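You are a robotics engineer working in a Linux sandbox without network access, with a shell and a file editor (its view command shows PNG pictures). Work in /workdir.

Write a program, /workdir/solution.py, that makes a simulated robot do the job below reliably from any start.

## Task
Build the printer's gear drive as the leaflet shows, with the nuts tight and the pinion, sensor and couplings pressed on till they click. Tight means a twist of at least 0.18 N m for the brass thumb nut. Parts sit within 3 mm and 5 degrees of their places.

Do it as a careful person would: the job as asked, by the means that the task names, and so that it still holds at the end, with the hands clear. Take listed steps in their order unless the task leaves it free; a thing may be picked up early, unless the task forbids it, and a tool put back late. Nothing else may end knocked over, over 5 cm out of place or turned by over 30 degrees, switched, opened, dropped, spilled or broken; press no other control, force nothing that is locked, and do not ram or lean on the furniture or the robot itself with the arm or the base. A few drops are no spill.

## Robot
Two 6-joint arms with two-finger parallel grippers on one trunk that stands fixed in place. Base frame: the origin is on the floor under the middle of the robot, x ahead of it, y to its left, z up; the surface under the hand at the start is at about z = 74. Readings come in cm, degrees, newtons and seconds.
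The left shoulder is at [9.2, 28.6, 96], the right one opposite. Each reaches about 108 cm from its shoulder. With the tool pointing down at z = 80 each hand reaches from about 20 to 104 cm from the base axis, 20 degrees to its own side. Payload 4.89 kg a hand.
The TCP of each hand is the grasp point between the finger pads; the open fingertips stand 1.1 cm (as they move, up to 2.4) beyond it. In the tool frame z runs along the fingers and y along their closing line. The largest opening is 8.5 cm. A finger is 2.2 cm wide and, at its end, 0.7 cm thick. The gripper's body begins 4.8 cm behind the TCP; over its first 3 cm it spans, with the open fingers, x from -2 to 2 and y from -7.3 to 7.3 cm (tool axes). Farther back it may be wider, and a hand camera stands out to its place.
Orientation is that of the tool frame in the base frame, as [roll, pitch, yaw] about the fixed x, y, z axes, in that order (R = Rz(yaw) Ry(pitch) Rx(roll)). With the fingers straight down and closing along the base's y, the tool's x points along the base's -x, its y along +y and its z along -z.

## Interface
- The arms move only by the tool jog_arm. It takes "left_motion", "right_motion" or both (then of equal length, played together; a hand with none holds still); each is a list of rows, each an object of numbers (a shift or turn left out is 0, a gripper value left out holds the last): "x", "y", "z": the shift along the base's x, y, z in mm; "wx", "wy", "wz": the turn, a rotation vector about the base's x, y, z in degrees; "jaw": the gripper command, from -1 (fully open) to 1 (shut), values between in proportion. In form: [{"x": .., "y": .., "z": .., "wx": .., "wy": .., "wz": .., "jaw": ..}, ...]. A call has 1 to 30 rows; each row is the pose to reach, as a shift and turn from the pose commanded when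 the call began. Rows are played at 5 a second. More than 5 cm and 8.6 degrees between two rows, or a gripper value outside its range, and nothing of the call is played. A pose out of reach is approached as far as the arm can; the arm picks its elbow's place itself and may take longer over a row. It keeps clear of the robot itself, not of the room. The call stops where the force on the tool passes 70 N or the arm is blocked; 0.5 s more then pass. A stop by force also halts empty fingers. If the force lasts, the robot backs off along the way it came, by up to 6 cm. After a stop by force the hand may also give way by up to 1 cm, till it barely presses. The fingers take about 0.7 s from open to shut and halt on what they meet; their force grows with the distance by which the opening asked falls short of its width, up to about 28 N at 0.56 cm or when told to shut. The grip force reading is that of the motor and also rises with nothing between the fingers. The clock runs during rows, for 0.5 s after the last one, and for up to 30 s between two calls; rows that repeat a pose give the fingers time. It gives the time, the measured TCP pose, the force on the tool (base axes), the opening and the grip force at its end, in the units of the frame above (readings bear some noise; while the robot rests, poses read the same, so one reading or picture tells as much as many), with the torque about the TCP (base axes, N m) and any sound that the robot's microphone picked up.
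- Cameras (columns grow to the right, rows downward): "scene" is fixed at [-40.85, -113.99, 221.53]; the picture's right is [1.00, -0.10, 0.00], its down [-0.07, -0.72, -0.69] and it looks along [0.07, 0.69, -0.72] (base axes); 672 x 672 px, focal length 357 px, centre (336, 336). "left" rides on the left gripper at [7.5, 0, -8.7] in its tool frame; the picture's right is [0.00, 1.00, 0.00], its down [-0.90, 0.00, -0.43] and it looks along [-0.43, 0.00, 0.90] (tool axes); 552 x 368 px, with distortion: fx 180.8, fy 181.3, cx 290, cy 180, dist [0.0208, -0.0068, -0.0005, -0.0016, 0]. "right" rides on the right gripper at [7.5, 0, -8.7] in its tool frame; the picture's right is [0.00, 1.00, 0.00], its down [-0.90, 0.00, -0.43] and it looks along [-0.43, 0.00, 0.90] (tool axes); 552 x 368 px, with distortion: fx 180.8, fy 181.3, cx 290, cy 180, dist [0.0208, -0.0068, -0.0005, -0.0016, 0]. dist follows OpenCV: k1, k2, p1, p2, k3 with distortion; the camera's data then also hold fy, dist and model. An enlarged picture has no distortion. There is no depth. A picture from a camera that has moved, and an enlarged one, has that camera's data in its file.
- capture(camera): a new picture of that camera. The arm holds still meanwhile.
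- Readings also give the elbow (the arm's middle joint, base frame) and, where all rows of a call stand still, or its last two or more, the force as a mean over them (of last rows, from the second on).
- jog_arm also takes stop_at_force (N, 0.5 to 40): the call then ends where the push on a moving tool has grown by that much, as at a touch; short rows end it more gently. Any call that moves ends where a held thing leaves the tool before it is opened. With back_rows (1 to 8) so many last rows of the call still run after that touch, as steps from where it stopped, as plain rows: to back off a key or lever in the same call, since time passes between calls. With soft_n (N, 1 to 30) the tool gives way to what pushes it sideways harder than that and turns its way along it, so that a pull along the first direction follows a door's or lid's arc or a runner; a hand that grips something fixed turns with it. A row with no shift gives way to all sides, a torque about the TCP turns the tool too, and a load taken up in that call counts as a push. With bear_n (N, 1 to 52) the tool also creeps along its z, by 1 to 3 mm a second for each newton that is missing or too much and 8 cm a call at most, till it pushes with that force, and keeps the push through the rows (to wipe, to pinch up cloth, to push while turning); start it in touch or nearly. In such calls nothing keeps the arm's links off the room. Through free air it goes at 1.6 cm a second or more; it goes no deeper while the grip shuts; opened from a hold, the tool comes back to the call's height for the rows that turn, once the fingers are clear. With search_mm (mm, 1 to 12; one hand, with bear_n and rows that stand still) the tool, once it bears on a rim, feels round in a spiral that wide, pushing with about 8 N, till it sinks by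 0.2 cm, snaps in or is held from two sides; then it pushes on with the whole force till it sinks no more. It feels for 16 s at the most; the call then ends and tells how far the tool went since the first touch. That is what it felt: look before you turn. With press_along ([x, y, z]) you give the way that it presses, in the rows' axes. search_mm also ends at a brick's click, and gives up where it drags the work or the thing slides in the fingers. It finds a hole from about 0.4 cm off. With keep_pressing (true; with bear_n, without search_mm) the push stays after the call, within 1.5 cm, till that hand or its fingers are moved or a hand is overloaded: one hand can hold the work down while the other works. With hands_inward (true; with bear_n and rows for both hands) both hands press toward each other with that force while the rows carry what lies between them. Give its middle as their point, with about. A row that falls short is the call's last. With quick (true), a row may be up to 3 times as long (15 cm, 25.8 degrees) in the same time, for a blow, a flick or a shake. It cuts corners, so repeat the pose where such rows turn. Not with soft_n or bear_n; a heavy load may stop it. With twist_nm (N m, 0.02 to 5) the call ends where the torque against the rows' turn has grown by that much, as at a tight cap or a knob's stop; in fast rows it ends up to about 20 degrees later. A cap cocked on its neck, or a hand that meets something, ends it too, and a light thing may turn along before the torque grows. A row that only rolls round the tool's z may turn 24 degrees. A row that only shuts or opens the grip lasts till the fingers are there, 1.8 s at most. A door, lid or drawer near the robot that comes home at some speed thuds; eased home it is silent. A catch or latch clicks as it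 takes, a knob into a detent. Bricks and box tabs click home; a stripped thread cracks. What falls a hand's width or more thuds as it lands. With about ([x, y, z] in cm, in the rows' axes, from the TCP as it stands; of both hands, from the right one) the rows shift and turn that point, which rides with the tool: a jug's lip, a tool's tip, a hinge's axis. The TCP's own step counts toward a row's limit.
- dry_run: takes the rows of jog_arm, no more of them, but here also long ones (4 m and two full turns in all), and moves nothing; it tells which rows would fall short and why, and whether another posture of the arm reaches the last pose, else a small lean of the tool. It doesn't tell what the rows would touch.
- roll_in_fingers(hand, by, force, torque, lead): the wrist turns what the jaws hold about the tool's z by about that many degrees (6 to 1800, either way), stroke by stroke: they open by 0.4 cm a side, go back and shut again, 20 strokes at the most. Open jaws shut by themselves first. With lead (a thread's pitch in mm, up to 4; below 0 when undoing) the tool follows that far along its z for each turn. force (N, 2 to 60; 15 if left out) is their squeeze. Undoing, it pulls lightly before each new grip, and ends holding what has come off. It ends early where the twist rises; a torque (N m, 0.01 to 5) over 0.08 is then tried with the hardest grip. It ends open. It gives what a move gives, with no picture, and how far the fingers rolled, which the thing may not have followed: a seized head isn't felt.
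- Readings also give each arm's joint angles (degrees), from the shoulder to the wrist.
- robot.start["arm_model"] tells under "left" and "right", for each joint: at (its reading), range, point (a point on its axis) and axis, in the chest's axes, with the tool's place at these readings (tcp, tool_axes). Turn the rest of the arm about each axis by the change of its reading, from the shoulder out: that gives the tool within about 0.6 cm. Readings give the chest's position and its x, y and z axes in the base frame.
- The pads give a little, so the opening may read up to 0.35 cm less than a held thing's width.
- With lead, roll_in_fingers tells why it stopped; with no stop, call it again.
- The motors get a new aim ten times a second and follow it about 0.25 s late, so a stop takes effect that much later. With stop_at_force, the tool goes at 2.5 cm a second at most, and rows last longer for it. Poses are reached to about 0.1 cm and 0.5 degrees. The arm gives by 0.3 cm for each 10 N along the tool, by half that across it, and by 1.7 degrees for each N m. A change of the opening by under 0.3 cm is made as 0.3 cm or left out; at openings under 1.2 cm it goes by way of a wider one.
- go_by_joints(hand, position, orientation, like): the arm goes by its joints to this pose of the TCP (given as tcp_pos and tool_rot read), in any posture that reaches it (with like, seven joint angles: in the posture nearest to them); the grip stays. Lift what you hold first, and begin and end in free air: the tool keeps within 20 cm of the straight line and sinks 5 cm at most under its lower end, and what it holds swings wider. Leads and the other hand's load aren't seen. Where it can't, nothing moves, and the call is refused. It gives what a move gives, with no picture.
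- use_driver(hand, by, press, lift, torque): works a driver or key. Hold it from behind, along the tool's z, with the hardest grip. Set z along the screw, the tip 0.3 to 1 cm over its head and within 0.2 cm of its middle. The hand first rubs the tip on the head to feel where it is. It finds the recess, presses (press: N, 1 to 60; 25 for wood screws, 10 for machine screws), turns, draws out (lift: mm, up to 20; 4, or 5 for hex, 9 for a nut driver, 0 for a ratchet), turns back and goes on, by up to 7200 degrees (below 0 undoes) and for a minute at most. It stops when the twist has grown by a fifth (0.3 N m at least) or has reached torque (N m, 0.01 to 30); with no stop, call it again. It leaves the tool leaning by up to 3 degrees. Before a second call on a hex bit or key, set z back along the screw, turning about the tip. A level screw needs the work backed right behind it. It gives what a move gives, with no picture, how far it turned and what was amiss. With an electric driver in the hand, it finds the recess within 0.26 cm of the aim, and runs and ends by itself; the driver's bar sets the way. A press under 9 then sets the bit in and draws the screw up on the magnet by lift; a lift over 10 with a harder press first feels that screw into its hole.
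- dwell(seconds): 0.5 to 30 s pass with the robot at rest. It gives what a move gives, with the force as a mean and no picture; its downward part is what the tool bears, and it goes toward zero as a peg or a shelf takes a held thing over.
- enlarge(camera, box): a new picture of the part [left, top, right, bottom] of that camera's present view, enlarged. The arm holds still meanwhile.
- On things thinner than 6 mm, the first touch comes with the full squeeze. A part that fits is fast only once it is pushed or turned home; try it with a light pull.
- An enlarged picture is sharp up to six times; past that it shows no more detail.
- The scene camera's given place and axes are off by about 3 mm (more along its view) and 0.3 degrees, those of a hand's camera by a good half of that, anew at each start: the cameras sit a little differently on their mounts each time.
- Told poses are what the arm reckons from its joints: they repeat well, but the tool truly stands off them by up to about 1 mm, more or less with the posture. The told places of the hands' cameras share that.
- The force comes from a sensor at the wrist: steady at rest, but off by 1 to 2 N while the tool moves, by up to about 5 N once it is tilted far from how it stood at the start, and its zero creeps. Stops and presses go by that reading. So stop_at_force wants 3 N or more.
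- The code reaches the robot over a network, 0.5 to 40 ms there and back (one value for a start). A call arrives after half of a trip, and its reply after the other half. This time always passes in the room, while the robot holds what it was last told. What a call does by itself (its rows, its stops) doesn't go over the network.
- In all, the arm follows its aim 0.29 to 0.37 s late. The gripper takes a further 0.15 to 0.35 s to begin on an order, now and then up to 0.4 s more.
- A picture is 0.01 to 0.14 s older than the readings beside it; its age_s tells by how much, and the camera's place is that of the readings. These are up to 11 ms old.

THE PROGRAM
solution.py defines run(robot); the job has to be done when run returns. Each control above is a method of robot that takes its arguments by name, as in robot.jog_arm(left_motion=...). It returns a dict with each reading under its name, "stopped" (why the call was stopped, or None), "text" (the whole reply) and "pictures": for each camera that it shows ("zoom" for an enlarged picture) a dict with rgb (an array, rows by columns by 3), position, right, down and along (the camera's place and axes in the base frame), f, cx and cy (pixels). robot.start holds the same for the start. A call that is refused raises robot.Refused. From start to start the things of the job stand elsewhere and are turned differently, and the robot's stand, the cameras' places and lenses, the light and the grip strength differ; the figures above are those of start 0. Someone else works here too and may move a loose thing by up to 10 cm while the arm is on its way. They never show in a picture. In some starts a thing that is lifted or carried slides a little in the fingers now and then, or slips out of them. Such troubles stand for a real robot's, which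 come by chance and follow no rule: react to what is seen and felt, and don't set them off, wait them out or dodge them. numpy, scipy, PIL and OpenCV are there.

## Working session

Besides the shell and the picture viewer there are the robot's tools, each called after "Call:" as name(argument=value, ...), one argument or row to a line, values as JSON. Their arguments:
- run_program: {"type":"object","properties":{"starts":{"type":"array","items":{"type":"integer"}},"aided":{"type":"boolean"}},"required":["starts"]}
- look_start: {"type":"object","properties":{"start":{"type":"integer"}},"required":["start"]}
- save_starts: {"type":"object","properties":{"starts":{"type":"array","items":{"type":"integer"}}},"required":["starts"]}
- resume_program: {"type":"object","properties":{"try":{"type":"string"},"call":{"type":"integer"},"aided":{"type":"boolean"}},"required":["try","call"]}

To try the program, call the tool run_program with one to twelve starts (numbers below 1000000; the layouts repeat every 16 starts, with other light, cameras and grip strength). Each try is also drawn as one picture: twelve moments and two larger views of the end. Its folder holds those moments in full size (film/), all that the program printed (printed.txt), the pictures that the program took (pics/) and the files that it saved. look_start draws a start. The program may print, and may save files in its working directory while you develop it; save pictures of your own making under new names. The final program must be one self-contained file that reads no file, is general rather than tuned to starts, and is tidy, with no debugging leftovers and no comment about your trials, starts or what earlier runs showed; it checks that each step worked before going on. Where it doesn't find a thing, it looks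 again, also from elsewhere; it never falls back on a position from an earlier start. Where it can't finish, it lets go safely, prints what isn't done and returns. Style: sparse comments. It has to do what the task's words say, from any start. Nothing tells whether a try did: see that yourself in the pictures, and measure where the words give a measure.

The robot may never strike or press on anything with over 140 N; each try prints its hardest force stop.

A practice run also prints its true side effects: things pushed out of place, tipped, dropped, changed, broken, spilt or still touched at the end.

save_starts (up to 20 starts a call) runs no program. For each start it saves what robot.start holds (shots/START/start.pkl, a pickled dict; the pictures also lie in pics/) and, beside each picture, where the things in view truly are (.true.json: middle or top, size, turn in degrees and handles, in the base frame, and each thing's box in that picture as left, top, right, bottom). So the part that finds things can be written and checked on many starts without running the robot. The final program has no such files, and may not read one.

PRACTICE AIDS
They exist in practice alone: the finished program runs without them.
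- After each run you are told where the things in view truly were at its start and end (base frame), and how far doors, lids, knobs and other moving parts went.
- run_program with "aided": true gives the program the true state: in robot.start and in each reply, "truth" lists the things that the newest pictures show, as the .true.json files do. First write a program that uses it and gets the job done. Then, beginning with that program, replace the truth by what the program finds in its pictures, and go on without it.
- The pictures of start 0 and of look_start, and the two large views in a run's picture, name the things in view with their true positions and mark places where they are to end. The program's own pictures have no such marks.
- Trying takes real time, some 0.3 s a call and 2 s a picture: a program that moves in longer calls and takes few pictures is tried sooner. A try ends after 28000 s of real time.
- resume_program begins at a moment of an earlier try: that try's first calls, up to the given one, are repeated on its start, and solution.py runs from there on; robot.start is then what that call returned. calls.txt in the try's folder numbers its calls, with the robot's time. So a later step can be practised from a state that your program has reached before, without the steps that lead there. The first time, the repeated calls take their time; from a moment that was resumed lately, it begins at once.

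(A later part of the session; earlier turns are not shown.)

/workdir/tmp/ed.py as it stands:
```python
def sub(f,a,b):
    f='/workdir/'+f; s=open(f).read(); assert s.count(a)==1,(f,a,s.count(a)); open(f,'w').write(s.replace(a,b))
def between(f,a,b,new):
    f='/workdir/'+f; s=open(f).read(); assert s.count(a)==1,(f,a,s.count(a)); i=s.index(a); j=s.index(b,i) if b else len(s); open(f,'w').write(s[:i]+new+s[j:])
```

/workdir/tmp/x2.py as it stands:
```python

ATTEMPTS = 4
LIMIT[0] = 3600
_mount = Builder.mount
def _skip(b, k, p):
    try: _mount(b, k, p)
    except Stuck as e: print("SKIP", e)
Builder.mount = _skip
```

```bash
cd /workdir
cat > tmp/lg.sh <<'EOF'
#!/bin/bash
# compact log
sed -e 's/the force on the tool changed by as much as was asked/FORCE/; s/; tcp now lies on the row.s line, as far along as the tool got//; s/; tcp is now the measured one//; s/it sank and bears again, or is held from two sides/SANK/; s/the \(left\|right\) tool went since the first touch:/went/; s/stopped in row [0-9]* (\(left\|right\) hand)://; s/ cpu [0-9.]*$//; s/ [0-9]*r\]/]/; s/  */ /g; s/jog_arm //; s/{.bear_n.: 6, .search_mm.: 4}/SEARCH/' /workdir/runs/$1/log.txt
EOF
chmod +x tmp/lg.sh; tmp/lg.sh 014_start8 | grep -v "stop_at_force': 6} .* w [0-9.]* *$" | grep -v "plan (" | cut -c1-230
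```

```text
[21 34s] left {'stop_at_force': 3} [77.86, 4.82, 79.32] F [-0.1, -0.4, 0.8] Tz 0.0 w 0.0 FORCE
[32 58s] right {'stop_at_force': 3} [75.85, -1.29, 79.41] F [0.5, 0.0, 1.1] Tz 0.01 w 0.0 FORCE
[39 69s] prepared [81.87, -6.28, 77.0] [[0.0, 0.0, 0.08], [-0.02, 0.07, -0.01]] missing []
[39 69s] == sensor tab
[41 80s] examine 1 sensor [77.16, -45.69, 75.66] tilt 5 sc 0.64
[43 83s] examine 2 sensor [77.17, -45.72, 75.7] tilt 0 sc 0.68
[49 95s] frame [81.85, -6.21] -0.13 sc 0.74
[49 95s] load w 1.18 [-0.02, -0.0, -0.04] [-0.0, -0.1, 0.0]
[51 103s] right SEARCH [86.86, -5.61, 80.37] F [0.0, -0.4, 0.7] Tz -0.01 w 1.18 went [-0.07, -0.06, 0.01] | SANK
[52 104s] right {'bear_n': 14} [86.91, -5.59, 80.34] F [-2.6, -1.5, 13.7] Tz 0.02 w 1.18 
[53 106s] right {'bear_n': 19} [86.91, -5.57, 80.19] F [-4.7, -1.9, 19.1] Tz 0.04 w 1.18 heard: snap
[55 111s] released [5.06, 1.34, -0.0] tilt 0
[56 111s] frame [81.87, -6.21] -0.11 sc 0.72
[56 111s] verified 0.79 [-0.01, 0.0, 0.02]
[56 111s] == pinion pinion
[58 114s] examine 1 pinion [73.71, -34.32, 75.32] tilt 96 sc 0.81
[61 122s] examine 2 pinion [73.67, -34.33, 75.32] tilt 90 sc 0.76
[68 138s] load w 1.18 [0.01, 0.0, 0.07] [0.1, -0.2, -0.1]
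[70 142s] right {'stop_at_force': 3} [64.46, -1.0, 77.22] F [2.1, 0.0, 1.7] Tz 0.13 w 1.18 
[72 145s] released [-15.87, 6.18, -2.97] tilt 0
[74 147s] examine 1 pinion [65.97, -0.03, 75.09] tilt 4 sc 0.77
[76 149s] examine 2 pinion [65.93, -0.08, 75.1] tilt 0 sc 0.78
[82 160s] frame [81.93, -6.25] -0.14 sc 0.78
[82 160s] load w 1.18 [-0.01, 0.0, -0.02] [0.1, -0.3, 0.0]
[84 170s] right SEARCH [78.13, -6.35, 80.55] F [0.5, -0.1, 2.2] Tz 0.0 w 1.15 went [-0.05, -0.01, 0.01] | SANK
[85 171s] right {'bear_n': 14} [78.16, -6.31, 80.49] F [-1.8, -0.6, 13.1] Tz -0.01 w 1.15 
[86 173s] right {'bear_n': 19} [78.14, -6.32, 80.36] F [-4.0, -2.0, 17.8] Tz -0.02 w 1.11 heard: snap
[88 177s] released [-3.74, 0.0, -0.05] tilt 1
[89 177s] frame [81.93, -6.28] -0.08 sc 0.76
[89 177s] verified 0.8 [-0.0, 0.0, 0.03]
[89 177s] == idler idler
[92 185s] examine 1 idler [84.44, 37.59, 75.95] tilt 0 sc 0.77
[94 187s] examine 2 idler [84.46, 37.59, 75.95] tilt 0 sc 0.76
[100 200s] frame [81.86, -6.29] -0.1 sc 0.79
[100 200s] load w 1.15 [0.0, 0.0, 0.02] [0.1, -0.3, 0.0]
[102 209s] left SEARCH [78.56, -3.76, 80.66] F [-0.7, 0.4, 1.2] Tz 0.0 w 1.11 went [0.04, -0.02, 0.0] | SANK
[104 212s] released [-3.33, 2.56, 0.01] tilt 0
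[105 212s] frame [81.86, -6.29] -0.03 sc 0.85
[105 212s] verified 0.82 [0.0, 0.01, -0.02]
[105 212s] == main main
[107 215s] examine 1 main [80.56, 27.82, 75.95] tilt 0 sc 0.79
[109 218s] examine 2 main [80.54, 27.82, 75.95] tilt 0 sc 0.74
[115 230s] frame [81.9, -6.27] -0.1 sc 0.78
[115 230s] load w 1.11 [-0.02, 0.01, -0.05] [0.1, 1.0, -0.0]
[117 242s] left SEARCH [80.44, -8.31, 81.19] F [0.7, 0.3, 1.3] Tz 0.0 w 1.11 went [-0.05, 0.02, 0.0] | SANK
[119 245s] released [-1.36, -2.07, 0.01] tilt 0
[120 245s] frame [81.9, -6.29] -0.1 sc 0.83
[120 245s] verified 0.72 [-0.0, 0.0, -0.02]
[120 245s] == drum drum
[123 255s] examine 1 drum [74.33, 15.33, 75.35] tilt 0 sc 0.88
[125 259s] examine 2 drum [74.34, 15.34, 75.95] tilt 0 sc 0.73
[131 272s] frame [81.92, -6.28] -0.13 sc 0.76
[131 272s] load w 1.11 [-0.02, 0.0, -0.03] [0.1, 0.6, -0.0]
[133 283s] right SEARCH [85.63, -10.48, 80.75] F [-0.2, 1.4, 0.8] Tz 0.01 w 1.11 went [0.0, -0.08, 0.0] | SANK
[135 287s] released [3.75, -4.08, 0.05] tilt 0
[136 287s] frame [81.91, -6.27] -0.04 sc 0.71
[136 287s] verified 0.68 [-0.0, -0.0, -0.01]
[136 287s] == step step
[139 295s] examine 1 step [83.84, 11.86, 75.95] tilt 0 sc 0.85
[141 298s] examine 2 step [83.85, 11.87, 75.95] tilt 0 sc 0.80
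[147 311s] frame [81.93, -6.29] -0.1 sc 0.69
[147 311s] load w 1.11 [0.0, 0.0, 0.0] [0.2, -0.8, -0.0]
[147 311s] !! lower_on it can't be brought to its place as it is held
[150 315s] load w 1.11 [-0.0, 0.0, -0.01] [0.0, -0.3, -0.0]
[152 319s] left {'stop_at_force': 3} [65.56, 0.2, 78.37] F [0.5, -0.2, 0.5] Tz 0.02 w 1.11 FORCE
[154 322s] released [-15.95, 6.26, -2.99] tilt 0
[156 324s] examine 1 step [65.92, 0.07, 75.35] tilt 0 sc 0.84
[159 333s] examine 2 step [65.91, 0.07, 75.51] tilt 1 sc 0.81
[165 344s] frame [81.92, -6.27] -0.06 sc 0.75
[165 344s] load w 1.18 [0.0, -0.0, 0.05] [0.0, -0.4, 0.0]
[167 355s] right SEARCH [82.12, -13.4, 81.51] F [0.0, 0.7, 0.7] Tz 0.0 w 1.18 went [-0.07, -0.02, 0.0] | SANK
[169 358s] released [0.22, -7.04, 0.13] tilt 1
[170 358s] frame [81.91, -6.27] -0.18 sc 0.74
[170 358s] verified 0.73 [-0.0, 0.0, -0.02]
[170 358s] == bridge bridge
[173 366s] examine 1 bridge [71.27, 35.85, 75.95] tilt 0 sc 0.85
[175 369s] examine 2 bridge [71.3, 35.83, 75.95] tilt 0 sc 0.74
[181 382s] frame [81.89, -6.32] -0.02 sc 0.71
[181 382s] load w 1.15 [0.01, 0.0, -0.02] [0.0, 0.9, -0.0]
[183 391s] left SEARCH [79.22, -11.26, 81.21] F [-1.4, 0.5, 0.8] Tz 0.0 w 1.11 went [0.03, -0.03, -0.01] | SANK
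[185 395s] released [-2.66, -4.96, -0.01] tilt 0
[186 395s] frame [81.9, -6.3] 0.06 sc 0.77
[186 395s] verified 0.77 [0.0, 0.0, -0.02]
[186 395s] == reduction reduction
[188 399s] examine 1 reduction [93.42, 35.96, 75.95] tilt 0 sc 0.80
[190 403s] examine 2 reduction [93.41, 35.96, 75.95] tilt 0 sc 0.73
[196 415s] frame [81.89, -6.28] 0.01 sc 0.77
[196 415s] load w 1.18 [-0.01, 0.0, -0.05] [0.3, 0.7, -0.0]
[198 424s] left SEARCH [82.5, -2.31, 81.21] F [-0.6, 0.3, 1.1] Tz 0.0 w 1.15 went [0.06, -0.04, -0.01] | SANK
[200 428s] released [0.63, 4.0, 0.02] tilt 1
[201 428s] frame [81.92, -6.28] 0.02 sc 0.77
[201 428s] verified 0.76 [-0.01, 0.0, 0.02]
[201 428s] == clutch clutch
[203 431s] examine 1 clutch [67.49, 26.1, 75.4] tilt 90 sc 0.71
[205 434s] examine 2 clutch [67.49, 26.11, 75.34] tilt 90 sc 0.75
[211 447s] load w 2.66 [-0.01, -0.0, -0.04] [-0.1, 0.2, -0.1]
[213 451s] left {'stop_at_force': 3} [59.74, 0.4, 76.34] F [1.7, 2.4, -0.5] Tz 0.13 w 2.66 FORCE
[215 455s] released [-23.9, 6.22, -3.02] tilt 0
[217 458s] examine 1 clutch [58.0, -0.06, 75.35] tilt 0 sc 0.88
[219 460s] examine 2 clutch [58.01, -0.06, 75.35] tilt 0 sc 0.81
[225 471s] frame [81.9, -6.29] 0.05 sc 0.86
[225 471s] load w 1.18 [0.02, 0.01, 0.03] [0.1, 0.6, -0.0]
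[227 480s] left SEARCH [77.92, 1.48, 81.23] F [-1.2, 0.2, 0.8] Tz 0.01 w 1.18 went [0.07, 0.0, -0.01] | SANK
[229 483s] released [-3.99, 7.78, -0.04] tilt 0
[230 483s] frame [81.89, -6.29] -0.03 sc 0.79
[230 483s] verified 0.73 [-0.0, -0.0, 0.06]
[230 483s] == fuser fuser
[232 487s] examine 1 fuser [93.27, 14.22, 75.95] tilt 0 sc 0.82
[234 490s] examine 2 fuser [93.28, 14.23, 75.95] tilt 0 sc 0.81
[240 501s] frame [81.84, -6.27] -0.03 sc 0.74
[240 501s] load w 1.15 [0.01, 0.0, 0.03] [0.0, 0.2, -0.0]
[242 521s] left SEARCH [84.3, 1.31, 81.38] F [-0.9, 0.6, 0.8] Tz 0.01 w 1.11 went [-0.07, 0.05, -0.01] | SANK
[244 524s] released [2.71, 7.53, -0.04] tilt 0
[245 524s] frame [81.82, -6.23] 0.26 sc 0.72
[245 524s] verified 0.67 [-0.0, -0.0, 0.0]
[245 524s] == relay relay
[247 527s] examine 1 relay [82.38, 18.3, 75.95] tilt 0 sc 0.85
[249 529s] examine 2 relay [82.38, 18.29, 75.95] tilt 0 sc 0.80
[255 540s] frame [81.79, -6.22] 0.3 sc 0.86
[255 540s] load w 1.15 [0.01, 0.01, 0.03] [0.2, 0.4, -0.0]
[257 550s] left SEARCH [81.08, 0.62, 81.26] F [-0.7, 0.4, 0.6] Tz -0.01 w 1.15 went [0.06, -0.06, -0.01] | SANK
[259 553s] released [-0.65, 6.87, -0.01] tilt 0
[260 553s] frame [81.78, -6.21] 0.26 sc 0.88
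[260 553s] verified 0.77 [-0.0, -0.0, 0.1]
[260 553s] == sleeve left stud
[263 562s] examine 1 sleeve [72.99, -30.57, 76.0] tilt 0 sc 0.97
[265 564s] examine 2 sleeve [73.01, -30.58, 76.0] tilt 0 sc 0.84
[271 575s] frame [81.85, -6.2] 0.2 sc 0.81
[271 575s] load w 1.37 [-0.01, -0.0, -0.01] [0.2, 0.1, 0.0]
[273 584s] right SEARCH [81.82, 4.36, 80.82] F [-0.5, 0.2, 0.9] Tz 0.01 w 1.37 went [0.0, 0.04, -2.8] | SANK
[275 587s] released [0.0, 10.61, 0.0] tilt 1
[276 587s] frame [81.85, -6.2] 0.27 sc 0.77
[276 587s] verified 0.69 [0.01, -0.0, 0.04]
[276 587s] == sleeve back stud
[278 590s] examine 1 sleeve [77.19, -34.18, 76.0] tilt 0 sc 0.97
[280 592s] examine 2 sleeve [77.18, -34.18, 76.0] tilt 0 sc 0.86
[285 602s] right {} [86.28, -16.4, 87.66] F [0.0, 0.4, -0.5] Tz 0.0 w 0.0 heard: thud | the held thing left the tool
[285 602s] !! travel it slipped out of the fingers
[287 604s] examine 1 sleeve [78.87, -26.46, 76.0] tilt 0 sc 0.97
[289 606s] examine 2 sleeve [78.9, -26.49, 76.0] tilt 0 sc 0.80
[295 617s] frame [81.84, -6.25] 0.26 sc 0.77
[295 617s] load w 1.37 [-0.02, -0.0, -0.05] [0.1, 0.2, -0.0]
[297 625s] right SEARCH [86.29, -16.51, 80.91] F [0.2, 0.4, 0.1] Tz 0.0 w 1.33 went [0.03, 0.01, -2.79] | SANK
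[299 628s] released [4.41, -10.22, 0.03] tilt 0
[300 628s] frame [81.83, -6.24] 0.29 sc 0.72
[300 628s] verified 0.53 [0.0, -0.01, 0.07]
[300 628s] == sleeve front stud
[302 632s] examine 1 sleeve [84.09, -19.41, 74.68] tilt 101 sc 0.82
[305 643s] examine 2 sleeve [84.08, -19.47, 74.7] tilt 90 sc 0.75
[307 649s] examine 2 sleeve [84.08, -19.46, 74.71] tilt 90 sc 0.80
[313 665s] load w 1.33 [0.03, 0.0, 0.07] [-0.2, -0.8, 0.2]
[315 668s] right {'stop_at_force': 3} [64.35, -0.98, 77.32] F [2.7, 1.2, -1.7] Tz 0.13 w 1.33 FORCE
[317 672s] released [-15.82, 6.33, -2.94] tilt 0
[319 675s] examine 1 sleeve [65.89, -0.0, 75.4] tilt 0 sc 0.98
[321 677s] examine 2 sleeve [65.91, 0.01, 75.4] tilt 0 sc 0.82
[327 688s] frame [81.88, -6.25] 0.13 sc 0.90
[327 688s] load w 1.33 [-0.02, 0.0, -0.04] [0.1, -0.1, 0.0]
[329 697s] right SEARCH [77.57, -16.5, 81.0] F [0.0, 0.3, 0.0] Tz 0.0 w 1.33 went [0.01, 0.07, -2.79] | SANK
[331 700s] released [-4.35, -10.15, 0.02] tilt 0
[332 700s] frame [81.87, -6.26] 0.11 sc 0.84
[332 700s] verified 0.49 [-0.0, 0.01, 0.11]
[332 700s] == cover studs
[334 704s] examine 1 cover [88.09, -35.55, 76.68] tilt 0 sc 0.61
[336 707s] examine 2 cover [88.13, -35.55, 76.64] tilt 0 sc 0.68
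[342 719s] frame [81.82, -6.18] 0.21 sc 0.75
[342 719s] load w 0.59 [0.0, 0.0, 0.04] [-0.1, -0.1, -0.1]
[344 728s] right SEARCH [80.63, -4.04, 84.32] F [0.4, 0.8, 0.3] Tz 0.01 w 0.59 went [-0.11, -0.08, 0.0] | SANK
[346 732s] released [-0.05, -0.04, 2.82] tilt 1
[347 732s] frame [81.84, -6.18] 0.14 sc 0.82
[347 732s] verified 0.66 [-0.01, -0.01, 0.09]
[347 732s] == nut left stud
[349 735s] examine 1 nut [59.35, -31.67, 74.75] tilt 0 sc 0.81
[351 737s] examine 2 nut [59.36, -31.65, 74.75] tilt 0 sc 0.83
[357 749s] frame [81.84, -6.2] 0.04 sc 0.61
[357 749s] load w 2.52 [-0.04, 0.01, -0.02] [0.2, 1.7, -0.0]
[359 756s] right SEARCH [81.64, 4.24, 83.49] F [-0.1, -0.1, 0.2] Tz 0.01 w 2.52 went [-0.22, 0.05, -0.71] | SANK
[362 827s] roll_in_fingers right {'hand': 'right', 'by': 1800, 'force': 20, 'torque': 0.27, 'lead': 1.0} [81.7, 4.31, 83.46] F [-0.3, -1.1, -0.8] Tz 0.0 w 3.85 fingers rolled: 1060.0 | strokes: 7
[364 900s] roll_in_fingers right {'hand': 'right', 'by': 1800, 'force': 20, 'torque': 0.27, 'lead': 1.0} [81.73, 4.35, 83.17] F [-0.7, 0.0, -1.1] Tz 0.0 w 3.89 fingers rolled: 1060.0 | strokes: 7
[366 932s] roll_in_fingers right {'hand': 'right', 'by': 1800, 'force': 20, 'torque': 0.27, 'lead': 1.0} [81.75, 4.34, 83.16] F [-0.1, -0.1, -1.5] Tz -0.01 w 3.96 fingers rolled: 161.0 | strokes: 4 | stopped: the twist at the wris
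[368 933s] frame [81.76, -6.2] 0.45 sc 0.72
[368 933s] verified 0.81 [0.0, 0.0, 0.02]
[368 933s] == nut back stud
[370 936s] examine 1 nut [76.35, -21.04, 74.75] tilt 0 sc 0.92
[372 939s] examine 2 nut [76.35, -21.04, 74.75] tilt 0 sc 0.80
[378 951s] frame [81.77, -6.22] 0.56 sc 0.66
[378 951s] load w 2.55 [0.04, 0.0, 0.21] [0.1, 1.3, -0.0]
[380 959s] right SEARCH [86.39, -16.41, 83.66] F [-0.1, 0.1, -0.2] Tz 0.02 w 2.55 went [0.04, 0.01, 0.0] | SANK
[383 1028s] roll_in_fingers right {'hand': 'right', 'by': 1800, 'force': 20, 'torque': 0.27, 'lead': 1.0} [86.28, -16.45, 83.17] F [-1.0, 0.4, -0.5] Tz 0.01 w 3.85 fingers rolled: 1060.0 | strokes: 7
[385 1101s] roll_in_fingers right {'hand': 'right', 'by': 1800, 'force': 20, 'torque': 0.27, 'lead': 1.0} [86.26, -16.46, 82.86] F [-0.9, 0.3, -0.4] Tz 0.0 w 3.85 fingers rolled: 1060.0 | strokes: 7
[387 1134s] roll_in_fingers right {'hand': 'right', 'by': 1800, 'force': 20, 'torque': 0.27, 'lead': 1.0} [86.26, -16.46, 82.64] F [0.1, 0.8, -0.9] Tz 0.01 w 3.92 fingers rolled: 161.0 | strokes: 4 | stopped: the twist at the wris
[389 1135s] frame [81.79, -6.21] 0.5 sc 0.73
[389 1135s] verified 0.81 [-0.0, 0.0, -0.01]
[389 1135s] == nut front stud
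[391 1138s] examine 1 nut [68.52, -47.59, 74.75] tilt 0 sc 0.89
[393 1140s] examine 2 nut [68.54, -47.6, 74.75] tilt 0 sc 0.77
[399 1151s] frame [81.81, -6.22] 0.43 sc 0.87
[399 1151s] load w 2.59 [-0.05, -0.0, -0.08] [-0.2, -1.2, -0.0]
[401 1158s] right SEARCH [77.44, -16.54, 83.96] F [-0.1, -0.3, -0.2] Tz 0.01 w 2.59 went [-0.03, -0.01, 0.0] | SANK
[404 1229s] roll_in_fingers right {'hand': 'right', 'by': 1800, 'force': 20, 'torque': 0.27, 'lead': 1.0} [77.47, -16.5, 83.27] F [-0.7, -0.3, -1.1] Tz 0.01 w 3.89 fingers rolled: 1060.0 | strokes: 7
[406 1301s] roll_in_fingers right {'hand': 'right', 'by': 1800, 'force': 20, 'torque': 0.27, 'lead': 1.0} [77.44, -16.53, 82.97] F [-0.3, 0.4, -0.4] Tz 0.01 w 3.85 fingers rolled: 1060.0 | strokes: 7
[408 1332s] roll_in_fingers right {'hand': 'right', 'by': 1800, 'force': 20, 'torque': 0.27, 'lead': 1.0} [77.4, -16.54, 83.02] F [0.0, 0.5, -0.8] Tz 0.0 w 3.85 fingers rolled: 161.0 | strokes: 4 | stopped: the twist at the wrist 
[410 1334s] frame [81.77, -6.21] 0.33 sc 0.83
[410 1334s] verified 0.86 [0.0, 0.0, 0.05]
[410 1334s] == coupling fuser
[412 1336s] examine 1 coupling [64.45, -36.13, 74.85] tilt 0 sc 0.96
[414 1339s] examine 2 coupling [64.47, -36.14, 74.85] tilt 0 sc 0.90
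[420 1350s] frame [81.82, -6.2] 0.32 sc 0.56
[420 1350s] load w 1.78 [-0.03, 0.0, -0.09] [-0.0, -4.0, -0.0]
[422 1360s] right SEARCH [84.55, 1.15, 83.21] F [-1.4, 0.2, -0.2] Tz -0.01 w 1.78 went [0.01, 0.02, -0.27] | SANK
[423 1361s] right {'bear_n': 14} [84.55, 1.12, 83.02] F [-4.8, -0.9, 13.6] Tz 0.01 w 1.78 
[424 1363s] right {'bear_n': 19} [84.55, 1.1, 82.61] F [-6.2, -2.1, 17.4] Tz 0.02 w 1.78 heard: snap
[426 1368s] released [2.68, 7.4, 2.98] tilt 0
[427 1368s] frame [81.69, -6.22] 0.3 sc 0.92
[427 1368s] verified 0.8 [0.0, -0.0, 0.03]
[427 1368s] == coupling drum
[429 1372s] examine 1 coupling [70.27, -52.62, 74.85] tilt 0 sc 0.96
[431 1374s] examine 2 coupling [70.28, -52.63, 74.85] tilt 0 sc 0.90
[437 1386s] frame [81.76, -6.24] 0.35 sc 0.57
[437 1386s] load w 1.78 [-0.0, 0.0, 0.01] [0.0, -0.0, -0.0]
[439 1394s] right SEARCH [85.61, -10.33, 83.4] F [0.5, 1.2, -0.1] Tz 0.02 w 1.78 went [0.0, 0.01, -0.24] | SANK
[440 1396s] right {'bear_n': 14} [85.6, -10.32, 83.23] F [-3.0, -0.6, 13.7] Tz 0.01 w 1.78 
[441 1398s] right {'bear_n': 19} [85.6, -10.33, 82.79] F [-5.3, -1.0, 18.4] Tz -0.01 w 1.78 heard: snap
[443 1402s] released [3.84, -4.04, 3.07] tilt 1
[444 1402s] frame [81.73, -6.23] 0.36 sc 0.70
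[444 1402s] verified 0.8 [-0.0, 0.01, 0.01]
[445 1406s] end cpu 88 MB 244
```

```bash
cd /workdir; tmp/lg.sh 014_start1 | grep -A200 "== coupling fuser" | grep -v "stop_at_force': 6} .* w [0-9.]* *$" | cut -c1-200 | head -64; echo ......; tmp/lg.sh 014_start0 | grep -B9 -m1 "!!" | cut -c1-200;  tmp/lg.sh 014_start0 | grep -B5 "!! verify" | tail -6 | cut -c1-200
```

```text
[398 1327s] == coupling fuser
[398 1327s] plan ('right', 'seat', 'cost 1.44 w 1.8 tilt 0 lean 0 tip [0.0, 0.0, 0.4]')
[400 1331s] examine 1 coupling [67.13, -52.23, 74.85] tilt 0 sc 0.95
[400 1331s] plan ('right', 'seat', 'cost 1.31 w 1.8 tilt 0 lean 0 tip [0.0, 0.0, 0.3]')
[402 1332s] examine 2 coupling [67.14, -52.26, 74.85] tilt 0 sc 0.83
[402 1332s] plan ('right', 'seat', 'cost 1.30 w 1.8 tilt 0 lean 0 tip [0.0, 0.0, 0.3]')
[408 1344s] frame [82.45, -6.29] 1.48 sc 0.53
[408 1344s] load w 1.81 [-0.01, -0.01, -0.0] [-0.0, -0.2, -0.0]
[410 1366s] right SEARCH [84.43, 0.99, 83.23] F [1.6, 0.2, 2.1] Tz 0.0 w 1.81 went [-0.49, -0.25, -0.48] | SANK
[411 1367s] right {'bear_n': 14} [84.42, 0.99, 83.18] F [-1.8, -1.2, 14.6] Tz 0.01 w 1.81 
[412 1369s] right {'bear_n': 19} [84.41, 0.97, 83.17] F [-2.9, -1.7, 18.2] Tz 0.01 w 1.81 
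[413 1370s] right {'bear_n': 25} [84.47, 0.98, 82.85] F [-3.5, -2.5, 23.0] Tz 0.0 w 1.81 
[414 1372s] right {'bear_n': 32} [84.48, 0.97, 82.47] F [-2.9, -3.9, 32.4] Tz 0.03 w 1.81 
[415 1374s] right {'bear_n': 40} [84.48, 0.97, 82.46] F [-4.8, -4.7, 40.6] Tz 0.04 w 1.81 
[416 1375s] right {'bear_n': 1} [84.49, 0.97, 82.46] F [3.2, -0.8, 3.5] Tz 0.03 w 1.81 
[417 1376s] right {'stop_at_force': 4} [84.5, 0.97, 82.47] F [0.9, -0.8, 1.2] Tz 0.0 w 1.81 FORCE
[419 1379s] released [2.28, 7.22, 2.81] tilt 1
[420 1379s] frame [82.33, -6.1] -1.54 sc 0.83
[420 1379s] !! verify it isn't seen in its place
[420 1379s] plan ('right', 'seat', 'cost 1.85 w 1.8 tilt 5 lean 7 tip [-0.06, 0.0, 0.49]')
[422 1386s] examine 1 coupling [54.9, -49.53, 74.85] tilt 0 sc 0.95
[422 1386s] plan ('right', 'seat', 'cost 1.76 w 1.8 tilt 7 lean 7 tip [-0.06, 0.0, 0.49]')
[424 1388s] examine 2 coupling [54.91, -49.54, 74.85] tilt 0 sc 0.87
[424 1388s] plan ('right', 'seat', 'cost 1.69 w 1.8 tilt 7 lean 7 tip [-0.05, 0.0, 0.39]')
[430 1400s] frame [82.84, -6.35] 1.53 sc 0.50
[430 1400s] load w 1.76 [-0.01, -0.01, 0.01] [0.0, 0.4, -0.0]
[432 1422s] right SEARCH [85.43, 1.36, 84.58] F [1.2, 3.4, 6.1] Tz 0.0 w 1.76 went [0.4, 0.2, -0.08]
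[434 1423s] frame [82.91, -5.9] -1.46 sc 0.72
[434 1423s] load w 1.76 [-0.01, -0.0, 0.0] [0.1, 0.8, -0.0]
[436 1444s] right SEARCH [86.01, 0.72, 83.88] F [1.8, -1.8, 1.9] Tz 0.05 w 1.76 went [0.44, -0.73, -0.7] | SANK
[438 1444s] frame [82.81, -5.9] -1.47 sc 0.51
[438 1444s] load w 1.76 [-0.01, -0.0, -0.01] [0.1, 1.6, -0.0]
[440 1462s] right SEARCH [85.94, 0.64, 83.99] F [1.4, -0.7, 1.1] Tz 0.01 w 1.76 went [0.6, -0.76, -0.64] | SANK
[441 1463s] !! lower_on it didn't go on
[444 1467s] load w 1.76 [-0.01, -0.0, -0.01] [-0.1, 2.1, 0.0]
[446 1470s] right {'stop_at_force': 3} [65.53, -0.29, 76.73] F [0.4, -0.5, 0.8] Tz 0.01 w 1.76 FORCE
[448 1473s] released [-16.94, 5.46, -2.96] tilt 0
[448 1473s] plan ('right', 'seat', 'cost 1.80 w 1.8 tilt 7 lean 7 tip [-0.05, 0.0, 0.39]')
[450 1475s] examine 1 coupling [65.96, -0.04, 74.85] tilt 0 sc 0.95
[450 1475s] plan ('left', 'seat', 'cost 1.95 w 1.8 tilt 0 lean 0 tip [-0.3, 0.0, 0.3]')
[453 1484s] examine 2 coupling [65.96, -0.03, 74.85] tilt 0 sc 0.91
[453 1484s] plan ('left', 'seat', 'cost 1.40 w 1.8 tilt 0 lean 0 tip [0.0, 0.0, 0.3]')
[459 1493s] frame [82.52, -6.2] -4.47 sc 0.48
[459 1493s] load w 1.81 [-0.01, 0.0, -0.02] [-0.0, -0.1, 0.0]
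[461 1506s] left SEARCH [86.65, 0.71, 84.2] F [1.5, -0.9, 1.8] Tz 0.01 w 1.81 went [0.74, -0.21, -0.48] | SANK
[463 1507s] frame [82.08, -6.43] -1.35 sc 0.67
[463 1507s] load w 1.81 [-0.0, 0.0, 0.0] [-0.0, -0.1, -0.0]
[465 1520s] left SEARCH [84.74, 1.41, 83.74] F [0.8, -0.2, 0.7] Tz -0.01 w 1.81 went [-0.25, 0.4, -0.64] | SANK
[467 1522s] frame [82.24, -6.42] -1.36 sc 0.57
[467 1522s] load w 1.81 [-0.0, -0.0, -0.0] [0.1, 0.1, 0.0]
[469 1534s] left SEARCH [85.79, 1.36, 83.28] F [1.9, 0.1, 1.5] Tz 0.02 w 1.81 went [0.59, 0.34, -0.51] | SANK
[470 1535s] left {'bear_n': 14} [85.8, 1.32, 82.72] F [-1.6, 2.0, 13.1] Tz 0.01 w 1.81 
[471 1537s] left {'bear_n': 19} [85.8, 1.32, 82.72] F [-2.6, 2.3, 20.0] Tz 0.02 w 1.81 
[472 1538s] left {'bear_n': 25} [85.83, 1.32, 82.48] F [0.1, 1.3, 22.7] Tz 0.0 w 1.81 
[473 1540s] left {'bear_n': 32} [85.83, 1.32, 82.47] F [-2.5, 2.6, 33.2] Tz 0.0 w 1.81 
[474 1541s] left {'bear_n': 40} [85.83, 1.31, 82.47] F [-3.6, 2.8, 39.6] Tz -0.02 w 1.81 
[475 1543s] left {'bear_n': 1} [85.78, 1.32, 82.48] F [4.2, -0.5, 2.8] Tz 0.03 w 1.81 
[476 1545s] left {'stop_at_force': 4} [85.82, 1.36, 82.89] F [1.2, 0.2, 0.3] Tz -0.01 w 1.81 
[476 1545s] !! press it didn't click
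[479 1548s] load w 1.81 [-0.04, 0.0, -0.14] [0.0, 0.3, 0.0]
[481 1552s] left {'stop_at_force': 3} [65.93, 0.05, 76.39] F [1.1, -0.1, 0.6] Tz 0.02 w 1.81 FORCE
[483 1555s] released [-16.41, 6.08, -3.09] tilt 0
[483 1555s] plan ('left', 'seat', 'cost 1.56 w 1.8 tilt 0 lean 0 tip [0.0, 0.0, 0.4]')
[485 1557s] examine 1 coupling [65.84, 0.09, 74.85] tilt 0 sc 0.96
......
[282 566s] plan ('right', 'seat', 'cost 2.49 w 1.4 tilt 7 lean 7 tip [0.11, 0.0, 1.59]')
[285 575s] examine 2 sleeve [75.2, -20.81, 76.0] tilt 0 sc 0.79
[285 575s] plan ('right', 'seat', 'cost 0.99 w 1.4 tilt 7 lean 7 tip [0.11, 0.0, 1.59]')
[287 580s] right {'stop_at_force': 6} [75.04, -20.78, 78.55] F [-0.3, -0.4, 1.1] Tz 0.02 w 2.52 
[291 586s] frame [81.8, 8.69] 0.15 sc 0.68
[291 586s] load w 1.36 [-0.01, 0.02, -0.04] [0.1, 0.1, -0.0]
[293 595s] right SEARCH [86.16, -1.48, 80.92] F [-0.1, -1.2, 2.6] Tz 0.03 w 1.36 went [0.05, 0.09, -2.79] | SANK
[295 598s] released [4.49, -10.16, -0.01] tilt 0
[296 598s] frame [81.81, 8.71] 0.21 sc 0.67
[296 598s] !! verify it isn't seen in its place
[390 822s] frame [81.71, 8.27] -1.25 sc 0.85
[390 822s] load w 1.28 [-0.02, 0.01, -0.04] [0.3, 0.4, -0.0]
[392 832s] right SEARCH [77.1, -1.76, 80.76] F [-0.1, -1.2, 1.5] Tz 0.0 w 1.28 went [0.02, 0.05, -0.01] | SANK
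[394 836s] released [-4.39, -10.15, -0.01] tilt 0
[395 836s] frame [81.72, 8.27] -1.43 sc 0.81
[395 836s] !! verify it isn't seen in its place
```

```bash
cd /workdir; tmp/lg.sh 014_start12 | grep -v "stop_at_force': 6} .* w [0-9.]* *$" | grep -B7 "!!" | cut -c1-210 | head -120
```

```text
[39 65s] plan ('right', 'seat', 'cost 3.74 w 2.6 tilt 14 lean 13 tip [0.07, 0.0, 1.02]')
[41 77s] examine 1 sensor [82.27, -40.88, 75.68] tilt 4 sc 0.63
[41 77s] plan ('right', 'seat', 'cost 3.57 w 2.6 tilt 14 lean 13 tip [0.07, 0.0, 1.02]')
[43 80s] examine 2 sensor [82.24, -40.84, 75.7] tilt 0 sc 0.62
[43 80s] plan ('right', 'seat', 'cost 3.59 w 2.6 tilt 13 lean 13 tip [0.09, 0.0, 0.92]')
[49 92s] frame [86.95, -1.35] -0.03 sc 0.62
[49 92s] load w 2.6 [-0.01, -0.01, -0.02] [-0.4, -0.7, 0.2]
[49 92s] !! lower_on it can't be brought to its place as it is held
--
[56 104s] plan ('right', 'seat', 'cost 3.50 w 2.6 tilt 13 lean 13 tip [0.07, 0.0, 1.02]')
[58 106s] examine 1 sensor [66.03, -0.06, 75.1] tilt 4 sc 0.70
[58 106s] plan ('right', 'seat', 'cost 3.56 w 2.6 tilt 12 lean 13 tip [0.09, 0.0, 0.92]')
[60 109s] examine 2 sensor [66.02, 0.0, 75.1] tilt 0 sc 0.64
[60 109s] plan ('right', 'seat', 'cost 3.66 w 2.6 tilt 13 lean 13 tip [0.09, 0.0, 0.92]')
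[66 120s] frame [86.98, -1.35] -0.23 sc 0.68
[66 120s] load w 2.6 [-0.01, -0.01, 0.03] [-0.2, -1.1, 0.0]
[66 120s] !! lower_on it can't be brought to its place as it is held
--
[73 131s] plan ('right', 'seat', 'cost 3.58 w 2.6 tilt 13 lean 13 tip [0.05, 0.0, 1.12]')
[75 133s] examine 1 sensor [66.0, -0.05, 75.07] tilt 2 sc 0.71
[75 133s] plan ('right', 'seat', 'cost 3.68 w 2.6 tilt 14 lean 13 tip [0.09, 0.0, 0.92]')
[77 136s] examine 2 sensor [65.99, -0.04, 75.1] tilt 0 sc 0.64
[77 136s] plan ('right', 'seat', 'cost 3.58 w 2.6 tilt 13 lean 13 tip [0.07, 0.0, 1.02]')
[83 147s] frame [86.96, -1.34] -0.05 sc 0.65
[83 147s] load w 2.6 [-0.01, -0.01, 0.03] [-0.3, -1.1, -0.0]
[83 147s] !! lower_on it can't be brought to its place as it is held
--
[123 222s] examine 1 pinion [65.97, -0.01, 75.1] tilt 180 sc 0.87
[123 222s] plan ('right', 'lay', 'cost 11.35 w 1.5 tilt 60 lean 120 tip [0.16, 0.0, 0.79]')
[125 228s] examine 2 pinion [65.95, 0.01, 75.1] tilt 0 sc 0.71
[125 228s] plan ('right', 'seat', 'cost 1.94 w 1.2 tilt 0 lean 0 tip [0.0, 0.0, 1.0]')
[127 232s] examine 2 pinion [65.95, 0.02, 75.1] tilt 0 sc 0.74
[127 232s] plan ('right', 'seat', 'cost 0.40 w 1.2 tilt 0 lean 0 tip [0.0, 0.0, 1.0]')
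[132 242s] right {} [77.75, -0.91, 83.18] F [-0.5, 0.0, -0.1] Tz -0.03 w 0.0 the held thing left the tool
[132 242s] !! travel it slipped out of the fingers
--
[216 430s] == bridge bridge
[216 430s] plan ('left', 'seat', 'cost 2.38 w 1.2 tilt 5 lean 7 tip [0.05, 0.0, 2.07]')
[218 434s] examine 1 bridge [78.09, 37.01, 75.95] tilt 0 sc 0.79
[218 434s] plan ('left', 'seat', 'cost 2.39 w 1.2 tilt 7 lean 7 tip [0.05, 0.0, 2.07]')
[220 436s] examine 2 bridge [78.05, 37.01, 75.95] tilt 0 sc 0.79
[220 436s] plan ('left', 'seat', 'cost 2.37 w 1.2 tilt 7 lean 7 tip [0.05, 0.0, 2.07]')
[225 446s] left {} [80.74, 34.33, 86.61] F [-1.5, 0.8, 0.3] Tz -0.02 w 0.0 the held thing left the tool
[225 446s] !! travel it slipped out of the fingers
--
[402 949s] roll_in_fingers right {'hand': 'right', 'by': 1800, 'force': 20, 'torque': 0.27, 'lead': 1.0} [86.22, 8.97, 84.53] F [-0.1, 0.4, -0.4] Tz -0.01 w 0.0 fingers rolled: 0.0 | strokes: 0 | stopped: the j
[403 950s] right {} [86.07, 8.91, 84.54] F [0.2, -0.3, -0.1] Tz 0.01 w 0.0 right hand out of reach, approached as far as the arm can: row 2 (row 2: joint 3 at its end (1 is at the shoulder); short by 0.3 cm and
[404 952s] roll_in_fingers right {'hand': 'right', 'by': 1800, 'force': 20, 'torque': 0.27, 'lead': 1.0} [86.07, 8.91, 84.54] F [-0.1, 0.0, -0.1] Tz 0.0 w 0.0 fingers rolled: 0.0 | strokes: 0 | stopped: the jaw
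[405 953s] right {} [86.0, 8.78, 84.53] F [1.6, -0.7, 2.0] Tz 0.01 w 0.0 right hand out of reach, approached as far as the arm can: row 2 (row 2: joint 3 at its end (1 is at the shoulder); short by 0.3 cm and 8
[406 956s] roll_in_fingers right {'hand': 'right', 'by': 1800, 'force': 20, 'torque': 0.27, 'lead': 1.0} [85.99, 8.77, 84.54] F [0.4, -0.4, -0.3] Tz 0.01 w 0.0 fingers rolled: 0.0 | strokes: 0 | stopped: the ja
[407 957s] right {} [85.81, 8.72, 86.73] F [0.3, -0.3, -0.9] Tz 0.0 w 0.0 right hand out of reach, approached as far as the arm can: row 2 (row 2: joint 3 at its end (1 is at the shoulder); short by 0.8 cm and 
[408 957s] frame [86.95, -1.16] -0.2 sc 0.70
[408 957s] !! verify it isn't seen in its place
--
[420 997s] right SEARCH [86.66, 9.3, 85.0] F [-0.8, -1.6, 4.5] Tz -0.01 w 2.52 went [0.04, 0.04, -0.01]
[422 998s] frame [86.99, -1.19] -0.31 sc 0.46
[422 998s] load w 2.52 [-0.01, -0.01, 0.0] [-0.1, 0.9, 0.0]
[424 1020s] right SEARCH [86.65, 9.25, 84.98] F [0.5, 0.3, 4.7] Tz 0.0 w 2.52 went [0.04, 0.09, -0.01]
[426 1021s] frame [87.0, -1.17] -0.32 sc 0.47
[426 1021s] load w 2.52 [-0.01, -0.0, -0.0] [-0.0, 0.3, 0.0]
[428 1042s] right SEARCH [86.63, 9.32, 85.0] F [0.3, -1.3, 4.4] Tz 0.0 w 2.52 went [0.01, 0.07, -0.01]
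[429 1043s] !! lower_on it didn't go on
--
[448 1094s] right SEARCH [86.38, 9.15, 85.05] F [0.4, -3.2, 4.4] Tz -0.01 w 2.55 went [-0.01, 0.0, -0.01]
[450 1095s] frame [87.03, -1.19] -0.29 sc 0.47
[450 1095s] load w 2.6 [-0.01, -0.01, 0.01] [-0.1, 0.6, 0.0]
[452 1116s] right SEARCH [86.35, 9.2, 85.06] F [-0.4, -3.0, 4.5] Tz 0.01 w 2.55 went [0.01, 0.03, -0.01]
[454 1117s] frame [87.03, -1.19] -0.29 sc 0.40
[454 1117s] load w 2.6 [-0.01, -0.0, 0.01] [-0.1, 0.5, 0.0]
[456 1138s] right SEARCH [86.28, 9.04, 85.01] F [-0.1, -3.2, 5.0] Tz 0.0 w 2.55 went [-0.03, -0.04, 0.0]
[457 1139s] !! lower_on it didn't go on
--
[477 1191s] left SEARCH [86.88, 9.46, 84.82] F [-2.0, -0.1, 6.2] Tz -0.04 w 2.52 went [-0.05, -0.01, -0.05]
[479 1192s] frame [86.96, -1.1] -0.1 sc 0.89
[479 1192s] load w 2.55 [-0.03, 0.01, -0.03] [0.1, 1.0, -0.0]
[481 1210s] left SEARCH [86.77, 9.49, 84.8] F [1.2, -1.0, 5.4] Tz -0.04 w 2.52 went [-0.08, -0.01, -0.01]
[483 1212s] frame [86.98, -1.09] -0.06 sc 0.87
[483 1212s] load w 2.55 [-0.01, 0.0, 0.0] [-0.0, 0.5, 0.0]
[485 1230s] left SEARCH [86.82, 9.51, 84.79] F [-3.0, 0.4, 6.8] Tz -0.02 w 2.52 went [-0.06, 0.01, -0.01]
[486 1231s] !! lower_on it didn't go on
[489 1236s] load w 2.55 [-0.02, -0.0, 0.0] [-0.0, 0.1, 0.0]
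[491 1239s] left {'stop_at_force': 3} [57.81, 5.04, 76.74] F [-0.4, 0.2, 0.7] Tz -0.01 w 2.52 
[493 1242s] released [-29.01, 6.04, -3.12] tilt 0
[493 1242s] !! mount the nut couldn't be fitted
--
[515 1434s] == nut front stud
[515 1434s] plan ('right', 'seat', 'cost 1.09 w 2.6 tilt 0 lean 0 tip [0.0, 0.0, 0.4]')
[517 1436s] examine 1 nut [57.88, 4.98, 74.75] tilt 0 sc 0.80
[517 1436s] plan ('right', 'seat', 'cost 0.87 w 2.6 tilt 0 lean 0 tip [0.0, 0.0, 0.4]')
[519 1439s] examine 2 nut [57.88, 4.98, 74.75] tilt 0 sc 0.83
[519 1439s] plan ('right', 'seat', 'cost 0.87 w 2.6 tilt 0 lean 0 tip [0.0, 0.0, 0.4]')
[524 1449s] right {} [81.68, -10.84, 86.41] F [0.0, -0.2, 0.0] Tz 0.01 w 0.0 heard: thud | the held thing left the tool
[524 1449s] !! travel it slipped out of the fingers
--
[547 1681s] plan ('right', 'seat', 'cost 4.38 w 1.8 tilt 13 lean 13 tip [-0.13, 0.0, 0.55]')
[549 1684s] examine 1 coupling [68.1, -39.63, 74.85] tilt 0 sc 0.95
[549 1684s] plan ('right', 'seat', 'cost 4.09 w 1.8 tilt 13 lean 13 tip [-0.13, 0.0, 0.55]')
[551 1686s] examine 2 coupling [68.1, -39.66, 74.85] tilt 0 sc 0.79
[551 1686s] plan ('right', 'seat', 'cost 4.06 w 1.8 tilt 13 lean 13 tip [-0.13, 0.0, 0.55]')
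[557 1698s] frame [86.8, -1.22] -0.53 sc 0.33
[557 1698s] load w 1.76 [0.01, -0.01, 0.04] [0.0, -1.3, -0.0]
[557 1698s] !! lower_on it can't be brought to its place as it is held
--
[596 1789s] right {'bear_n': 25} [91.26, -5.74, 82.7] F [-2.6, -1.5, 22.0] Tz 0.05 w 1.76 
[597 1790s] right {'bear_n': 32} [91.27, -5.74, 82.68] F [-5.5, -2.3, 32.7] Tz 0.02 w 1.76 
[598 1792s] right {'bear_n': 40} [91.27, -5.74, 82.67] F [-7.4, -3.0, 40.9] Tz 0.01 w 1.76 
[599 1793s] right {'bear_n': 1} [91.29, -5.74, 82.69] F [1.6, 0.4, 4.2] Tz 0.01 w 1.76 
[600 1795s] right {'stop_at_force': 4} [91.26, -5.77, 82.7] F [0.5, -0.3, 0.0] Tz 0.0 w 1.76 FORCE
[602 1798s] released [4.08, -3.64, 2.76] tilt 1
[603 1798s] frame [87.74, -1.82] -0.88 sc 0.86
[603 1798s] !! verify it isn't seen in its place
[603 1798s] plan ('right', 'stand', 'cost 7.78 w 1.8 tilt 14 lean 45 tip [0.63, 0.0, 1.07]')
[605 1807s] examine 1 GONE coupling [82.28, -76.24, 75.15] tilt 58 sc 0.47
[605 1807s] !! pick it isn't where it was seen
[613 1817s] plan ('right', 'seat', 'cost 2.60 w 1.8 tilt 10 lean 7 tip [-0.06, 0.0, 0.49]')
[615 1820s] examine 1 GONE coupling [77.89, -61.8, 75.03] tilt 17 sc 0.55
[615 1820s] !! pick it isn't where it was seen
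[629 1839s] plan ('right', 'seat', 'cost 4.89 w 1.8 tilt 62 lean 13 tip [-0.71, 0.0, 0.41]')
[631 1841s] examine 1 GONE coupling [44.51, -15.07, 75.08] tilt 75 sc 0.48
[631 1841s] !! pick it isn't where it was seen
```

```bash
cd /workdir; tmp/lg.sh 014_start12 | sed -n '/== nut left stud/,/!! verify/p' | cut -c1-300 | head -24;  tmp/lg.sh 014_start12 | sed -n '/== coupling drum/,/!! verify/p' | cut -c1-200 | head -16; cd tmp; python3 rv.py 014_start1 397 408 420 430 434 459
```

```text
[381 768s] == nut left stud
[381 768s] plan ('right', 'seat', 'cost 4.05 w 2.6 tilt 14 lean 13 tip [0.17, 0.0, 0.6]')
[383 772s] examine 1 nut [76.68, -25.84, 75.35] tilt 0 sc 0.84
[383 772s] plan ('right', 'seat', 'cost 3.93 w 2.6 tilt 13 lean 13 tip [0.17, 0.0, 0.6]')
[385 774s] examine 2 nut [76.67, -25.85, 75.35] tilt 0 sc 0.83
[385 774s] plan ('right', 'seat', 'cost 3.90 w 2.6 tilt 13 lean 13 tip [0.17, 0.0, 0.6]')
[387 778s] right {'stop_at_force': 6} [76.27, -25.98, 77.63] F [-0.3, 0.0, -0.6] Tz 0.0 w 3.61 
[391 786s] frame [87.06, -1.35] -0.18 sc 0.48
[391 786s] load w 2.6 [-0.0, -0.01, 0.09] [-0.4, 0.7, 0.1]
[393 796s] right SEARCH [86.59, 9.07, 83.7] F [0.7, 1.1, 0.0] Tz 0.02 w 2.6 went [-0.02, -0.01, -0.01] | SANK
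[395 798s] right {} [86.64, 9.07, 83.62] F [-0.1, -0.2, -0.2] Tz 0.0 w 3.61 right hand out of reach, approached as far as the arm can: row 2 (row 2: joint 3 at its end (1 is at the shoulder); short by 0.4 cm and 9.0 degrees)
[396 859s] roll_in_fingers right {'hand': 'right', 'by': 1800, 'force': 20, 'torque': 0.27, 'lead': 1.0} [86.74, 9.21, 83.91] F [0.1, -0.3, -0.8] Tz -0.01 w 3.92 fingers rolled: 248.0 | strokes: 9
[397 860s] right {} [86.67, 9.13, 83.96] F [-0.1, 0.0, -0.6] Tz -0.01 w 3.92 right hand out of reach, approached as far as the arm can: row 1 (row 1: joint 3 at its end (1 is at the shoulder); short by 0.2 cm and 4.0 degrees)
[398 911s] roll_in_fingers right {'hand': 'right', 'by': 1800, 'force': 20, 'torque': 0.27, 'lead': 1.0} [86.5, 9.19, 84.04] F [4.3, 3.3, -1.0] Tz 0.03 w 2.52 fingers rolled: 214.0 | strokes: 8 | stopped: the arm has no room for the strokes
[399 912s] right {} [86.43, 9.18, 84.04] F [4.7, 5.2, -0.4] Tz 0.03 w 2.52 right hand out of reach, approached as far as the arm can: row 3 (row 3: joint 3 at its end (1 is at the shoulder); short by 0.2 cm and 8.0 degrees)
[400 946s] roll_in_fingers right {'hand': 'right', 'by': 1800, 'force': 20, 'torque': 0.27, 'lead': 1.0} [86.27, 9.06, 84.56] F [0.3, -0.3, -0.5] Tz 0.0 w 0.0 fingers rolled: 80.0 | strokes: 4 | stopped: the grip shut on nothing
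[401 947s] right {} [86.22, 8.97, 84.53] F [0.2, 0.3, -0.2] Tz 0.0 w 0.0 right hand out of reach, approached as far as the arm can: row 3 (row 3: joint 3 at its end (1 is at the shoulder); short by 0.3 cm and 8.0 degrees)
[402 949s] roll_in_fingers right {'hand': 'right', 'by': 1800, 'force': 20, 'torque': 0.27, 'lead': 1.0} [86.22, 8.97, 84.53] F [-0.1, 0.4, -0.4] Tz -0.01 w 0.0 fingers rolled: 0.0 | strokes: 0 | stopped: the jaws are shut, and hold nothing
[403 950s] right {} [86.07, 8.91, 84.54] F [0.2, -0.3, -0.1] Tz 0.01 w 0.0 right hand out of reach, approached as far as the arm can: row 2 (row 2: joint 3 at its end (1 is at the shoulder); short by 0.3 cm and 8.0 degrees)
[404 952s] roll_in_fingers right {'hand': 'right', 'by': 1800, 'force': 20, 'torque': 0.27, 'lead': 1.0} [86.07, 8.91, 84.54] F [-0.1, 0.0, -0.1] Tz 0.0 w 0.0 fingers rolled: 0.0 | strokes: 0 | stopped: the jaws are shut, and hold nothing
[405 953s] right {} [86.0, 8.78, 84.53] F [1.6, -0.7, 2.0] Tz 0.01 w 0.0 right hand out of reach, approached as far as the arm can: row 2 (row 2: joint 3 at its end (1 is at the shoulder); short by 0.3 cm and 8.0 degrees)
[406 956s] roll_in_fingers right {'hand': 'right', 'by': 1800, 'force': 20, 'torque': 0.27, 'lead': 1.0} [85.99, 8.77, 84.54] F [0.4, -0.4, -0.3] Tz 0.01 w 0.0 fingers rolled: 0.0 | strokes: 0 | stopped: the jaws are shut, and hold nothing
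[407 957s] right {} [85.81, 8.72, 86.73] F [0.3, -0.3, -0.9] Tz 0.0 w 0.0 right hand out of reach, approached as far as the arm can: row 2 (row 2: joint 3 at its end (1 is at the shoulder); short by 0.8 cm and 0.0 degrees)
[408 957s] frame [86.95, -1.16] -0.2 sc 0.70
[581 1754s] == coupling drum
[581 1754s] plan ('right', 'seat', 'cost 2.01 w 1.8 tilt 7 lean 7 tip [-0.06, 0.0, 0.49]')
[583 1759s] examine 1 coupling [66.01, 0.05, 74.85] tilt 0 sc 0.95
[583 1759s] plan ('right', 'seat', 'cost 2.02 w 1.8 tilt 7 lean 7 tip [-0.06, 0.0, 0.49]')
[585 1761s] examine 2 coupling [66.02, 0.04, 74.85] tilt 0 sc 0.87
[585 1761s] plan ('right', 'seat', 'cost 2.00 w 1.8 tilt 7 lean 7 tip [-0.06, 0.0, 0.49]')
[587 1766s] right {'stop_at_force': 6} [65.56, -0.1, 76.96] F [0.0, -0.7, -0.8] Tz 0.03 w 2.83 
[591 1772s] frame [87.87, -1.83] -3.3 sc 0.48
[591 1772s] load w 1.76 [-0.01, -0.01, 0.01] [0.0, -0.4, -0.0]
[593 1784s] right SEARCH [91.19, -5.78, 83.08] F [0.2, -0.8, 1.2] Tz 0.05 w 1.76 went [0.18, 0.39, -0.58] | SANK
[594 1786s] right {'bear_n': 14} [91.2, -5.76, 83.05] F [-2.7, -1.4, 14.0] Tz 0.03 w 1.76 
[595 1787s] right {'bear_n': 19} [91.2, -5.76, 83.05] F [-4.7, -2.4, 18.9] Tz 0.02 w 1.76 
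[596 1789s] right {'bear_n': 25} [91.26, -5.74, 82.7] F [-2.6, -1.5, 22.0] Tz 0.05 w 1.76 
[597 1790s] right {'bear_n': 32} [91.27, -5.74, 82.68] F [-5.5, -2.3, 32.7] Tz 0.02 w 1.76 
[598 1792s] right {'bear_n': 40} [91.27, -5.74, 82.67] F [-7.4, -3.0, 40.9] Tz 0.01 w 1.76 
[599 1793s] right {'bear_n': 1} [91.29, -5.74, 82.69] F [1.6, 0.4, 4.2] Tz 0.01 w 1.76 
```

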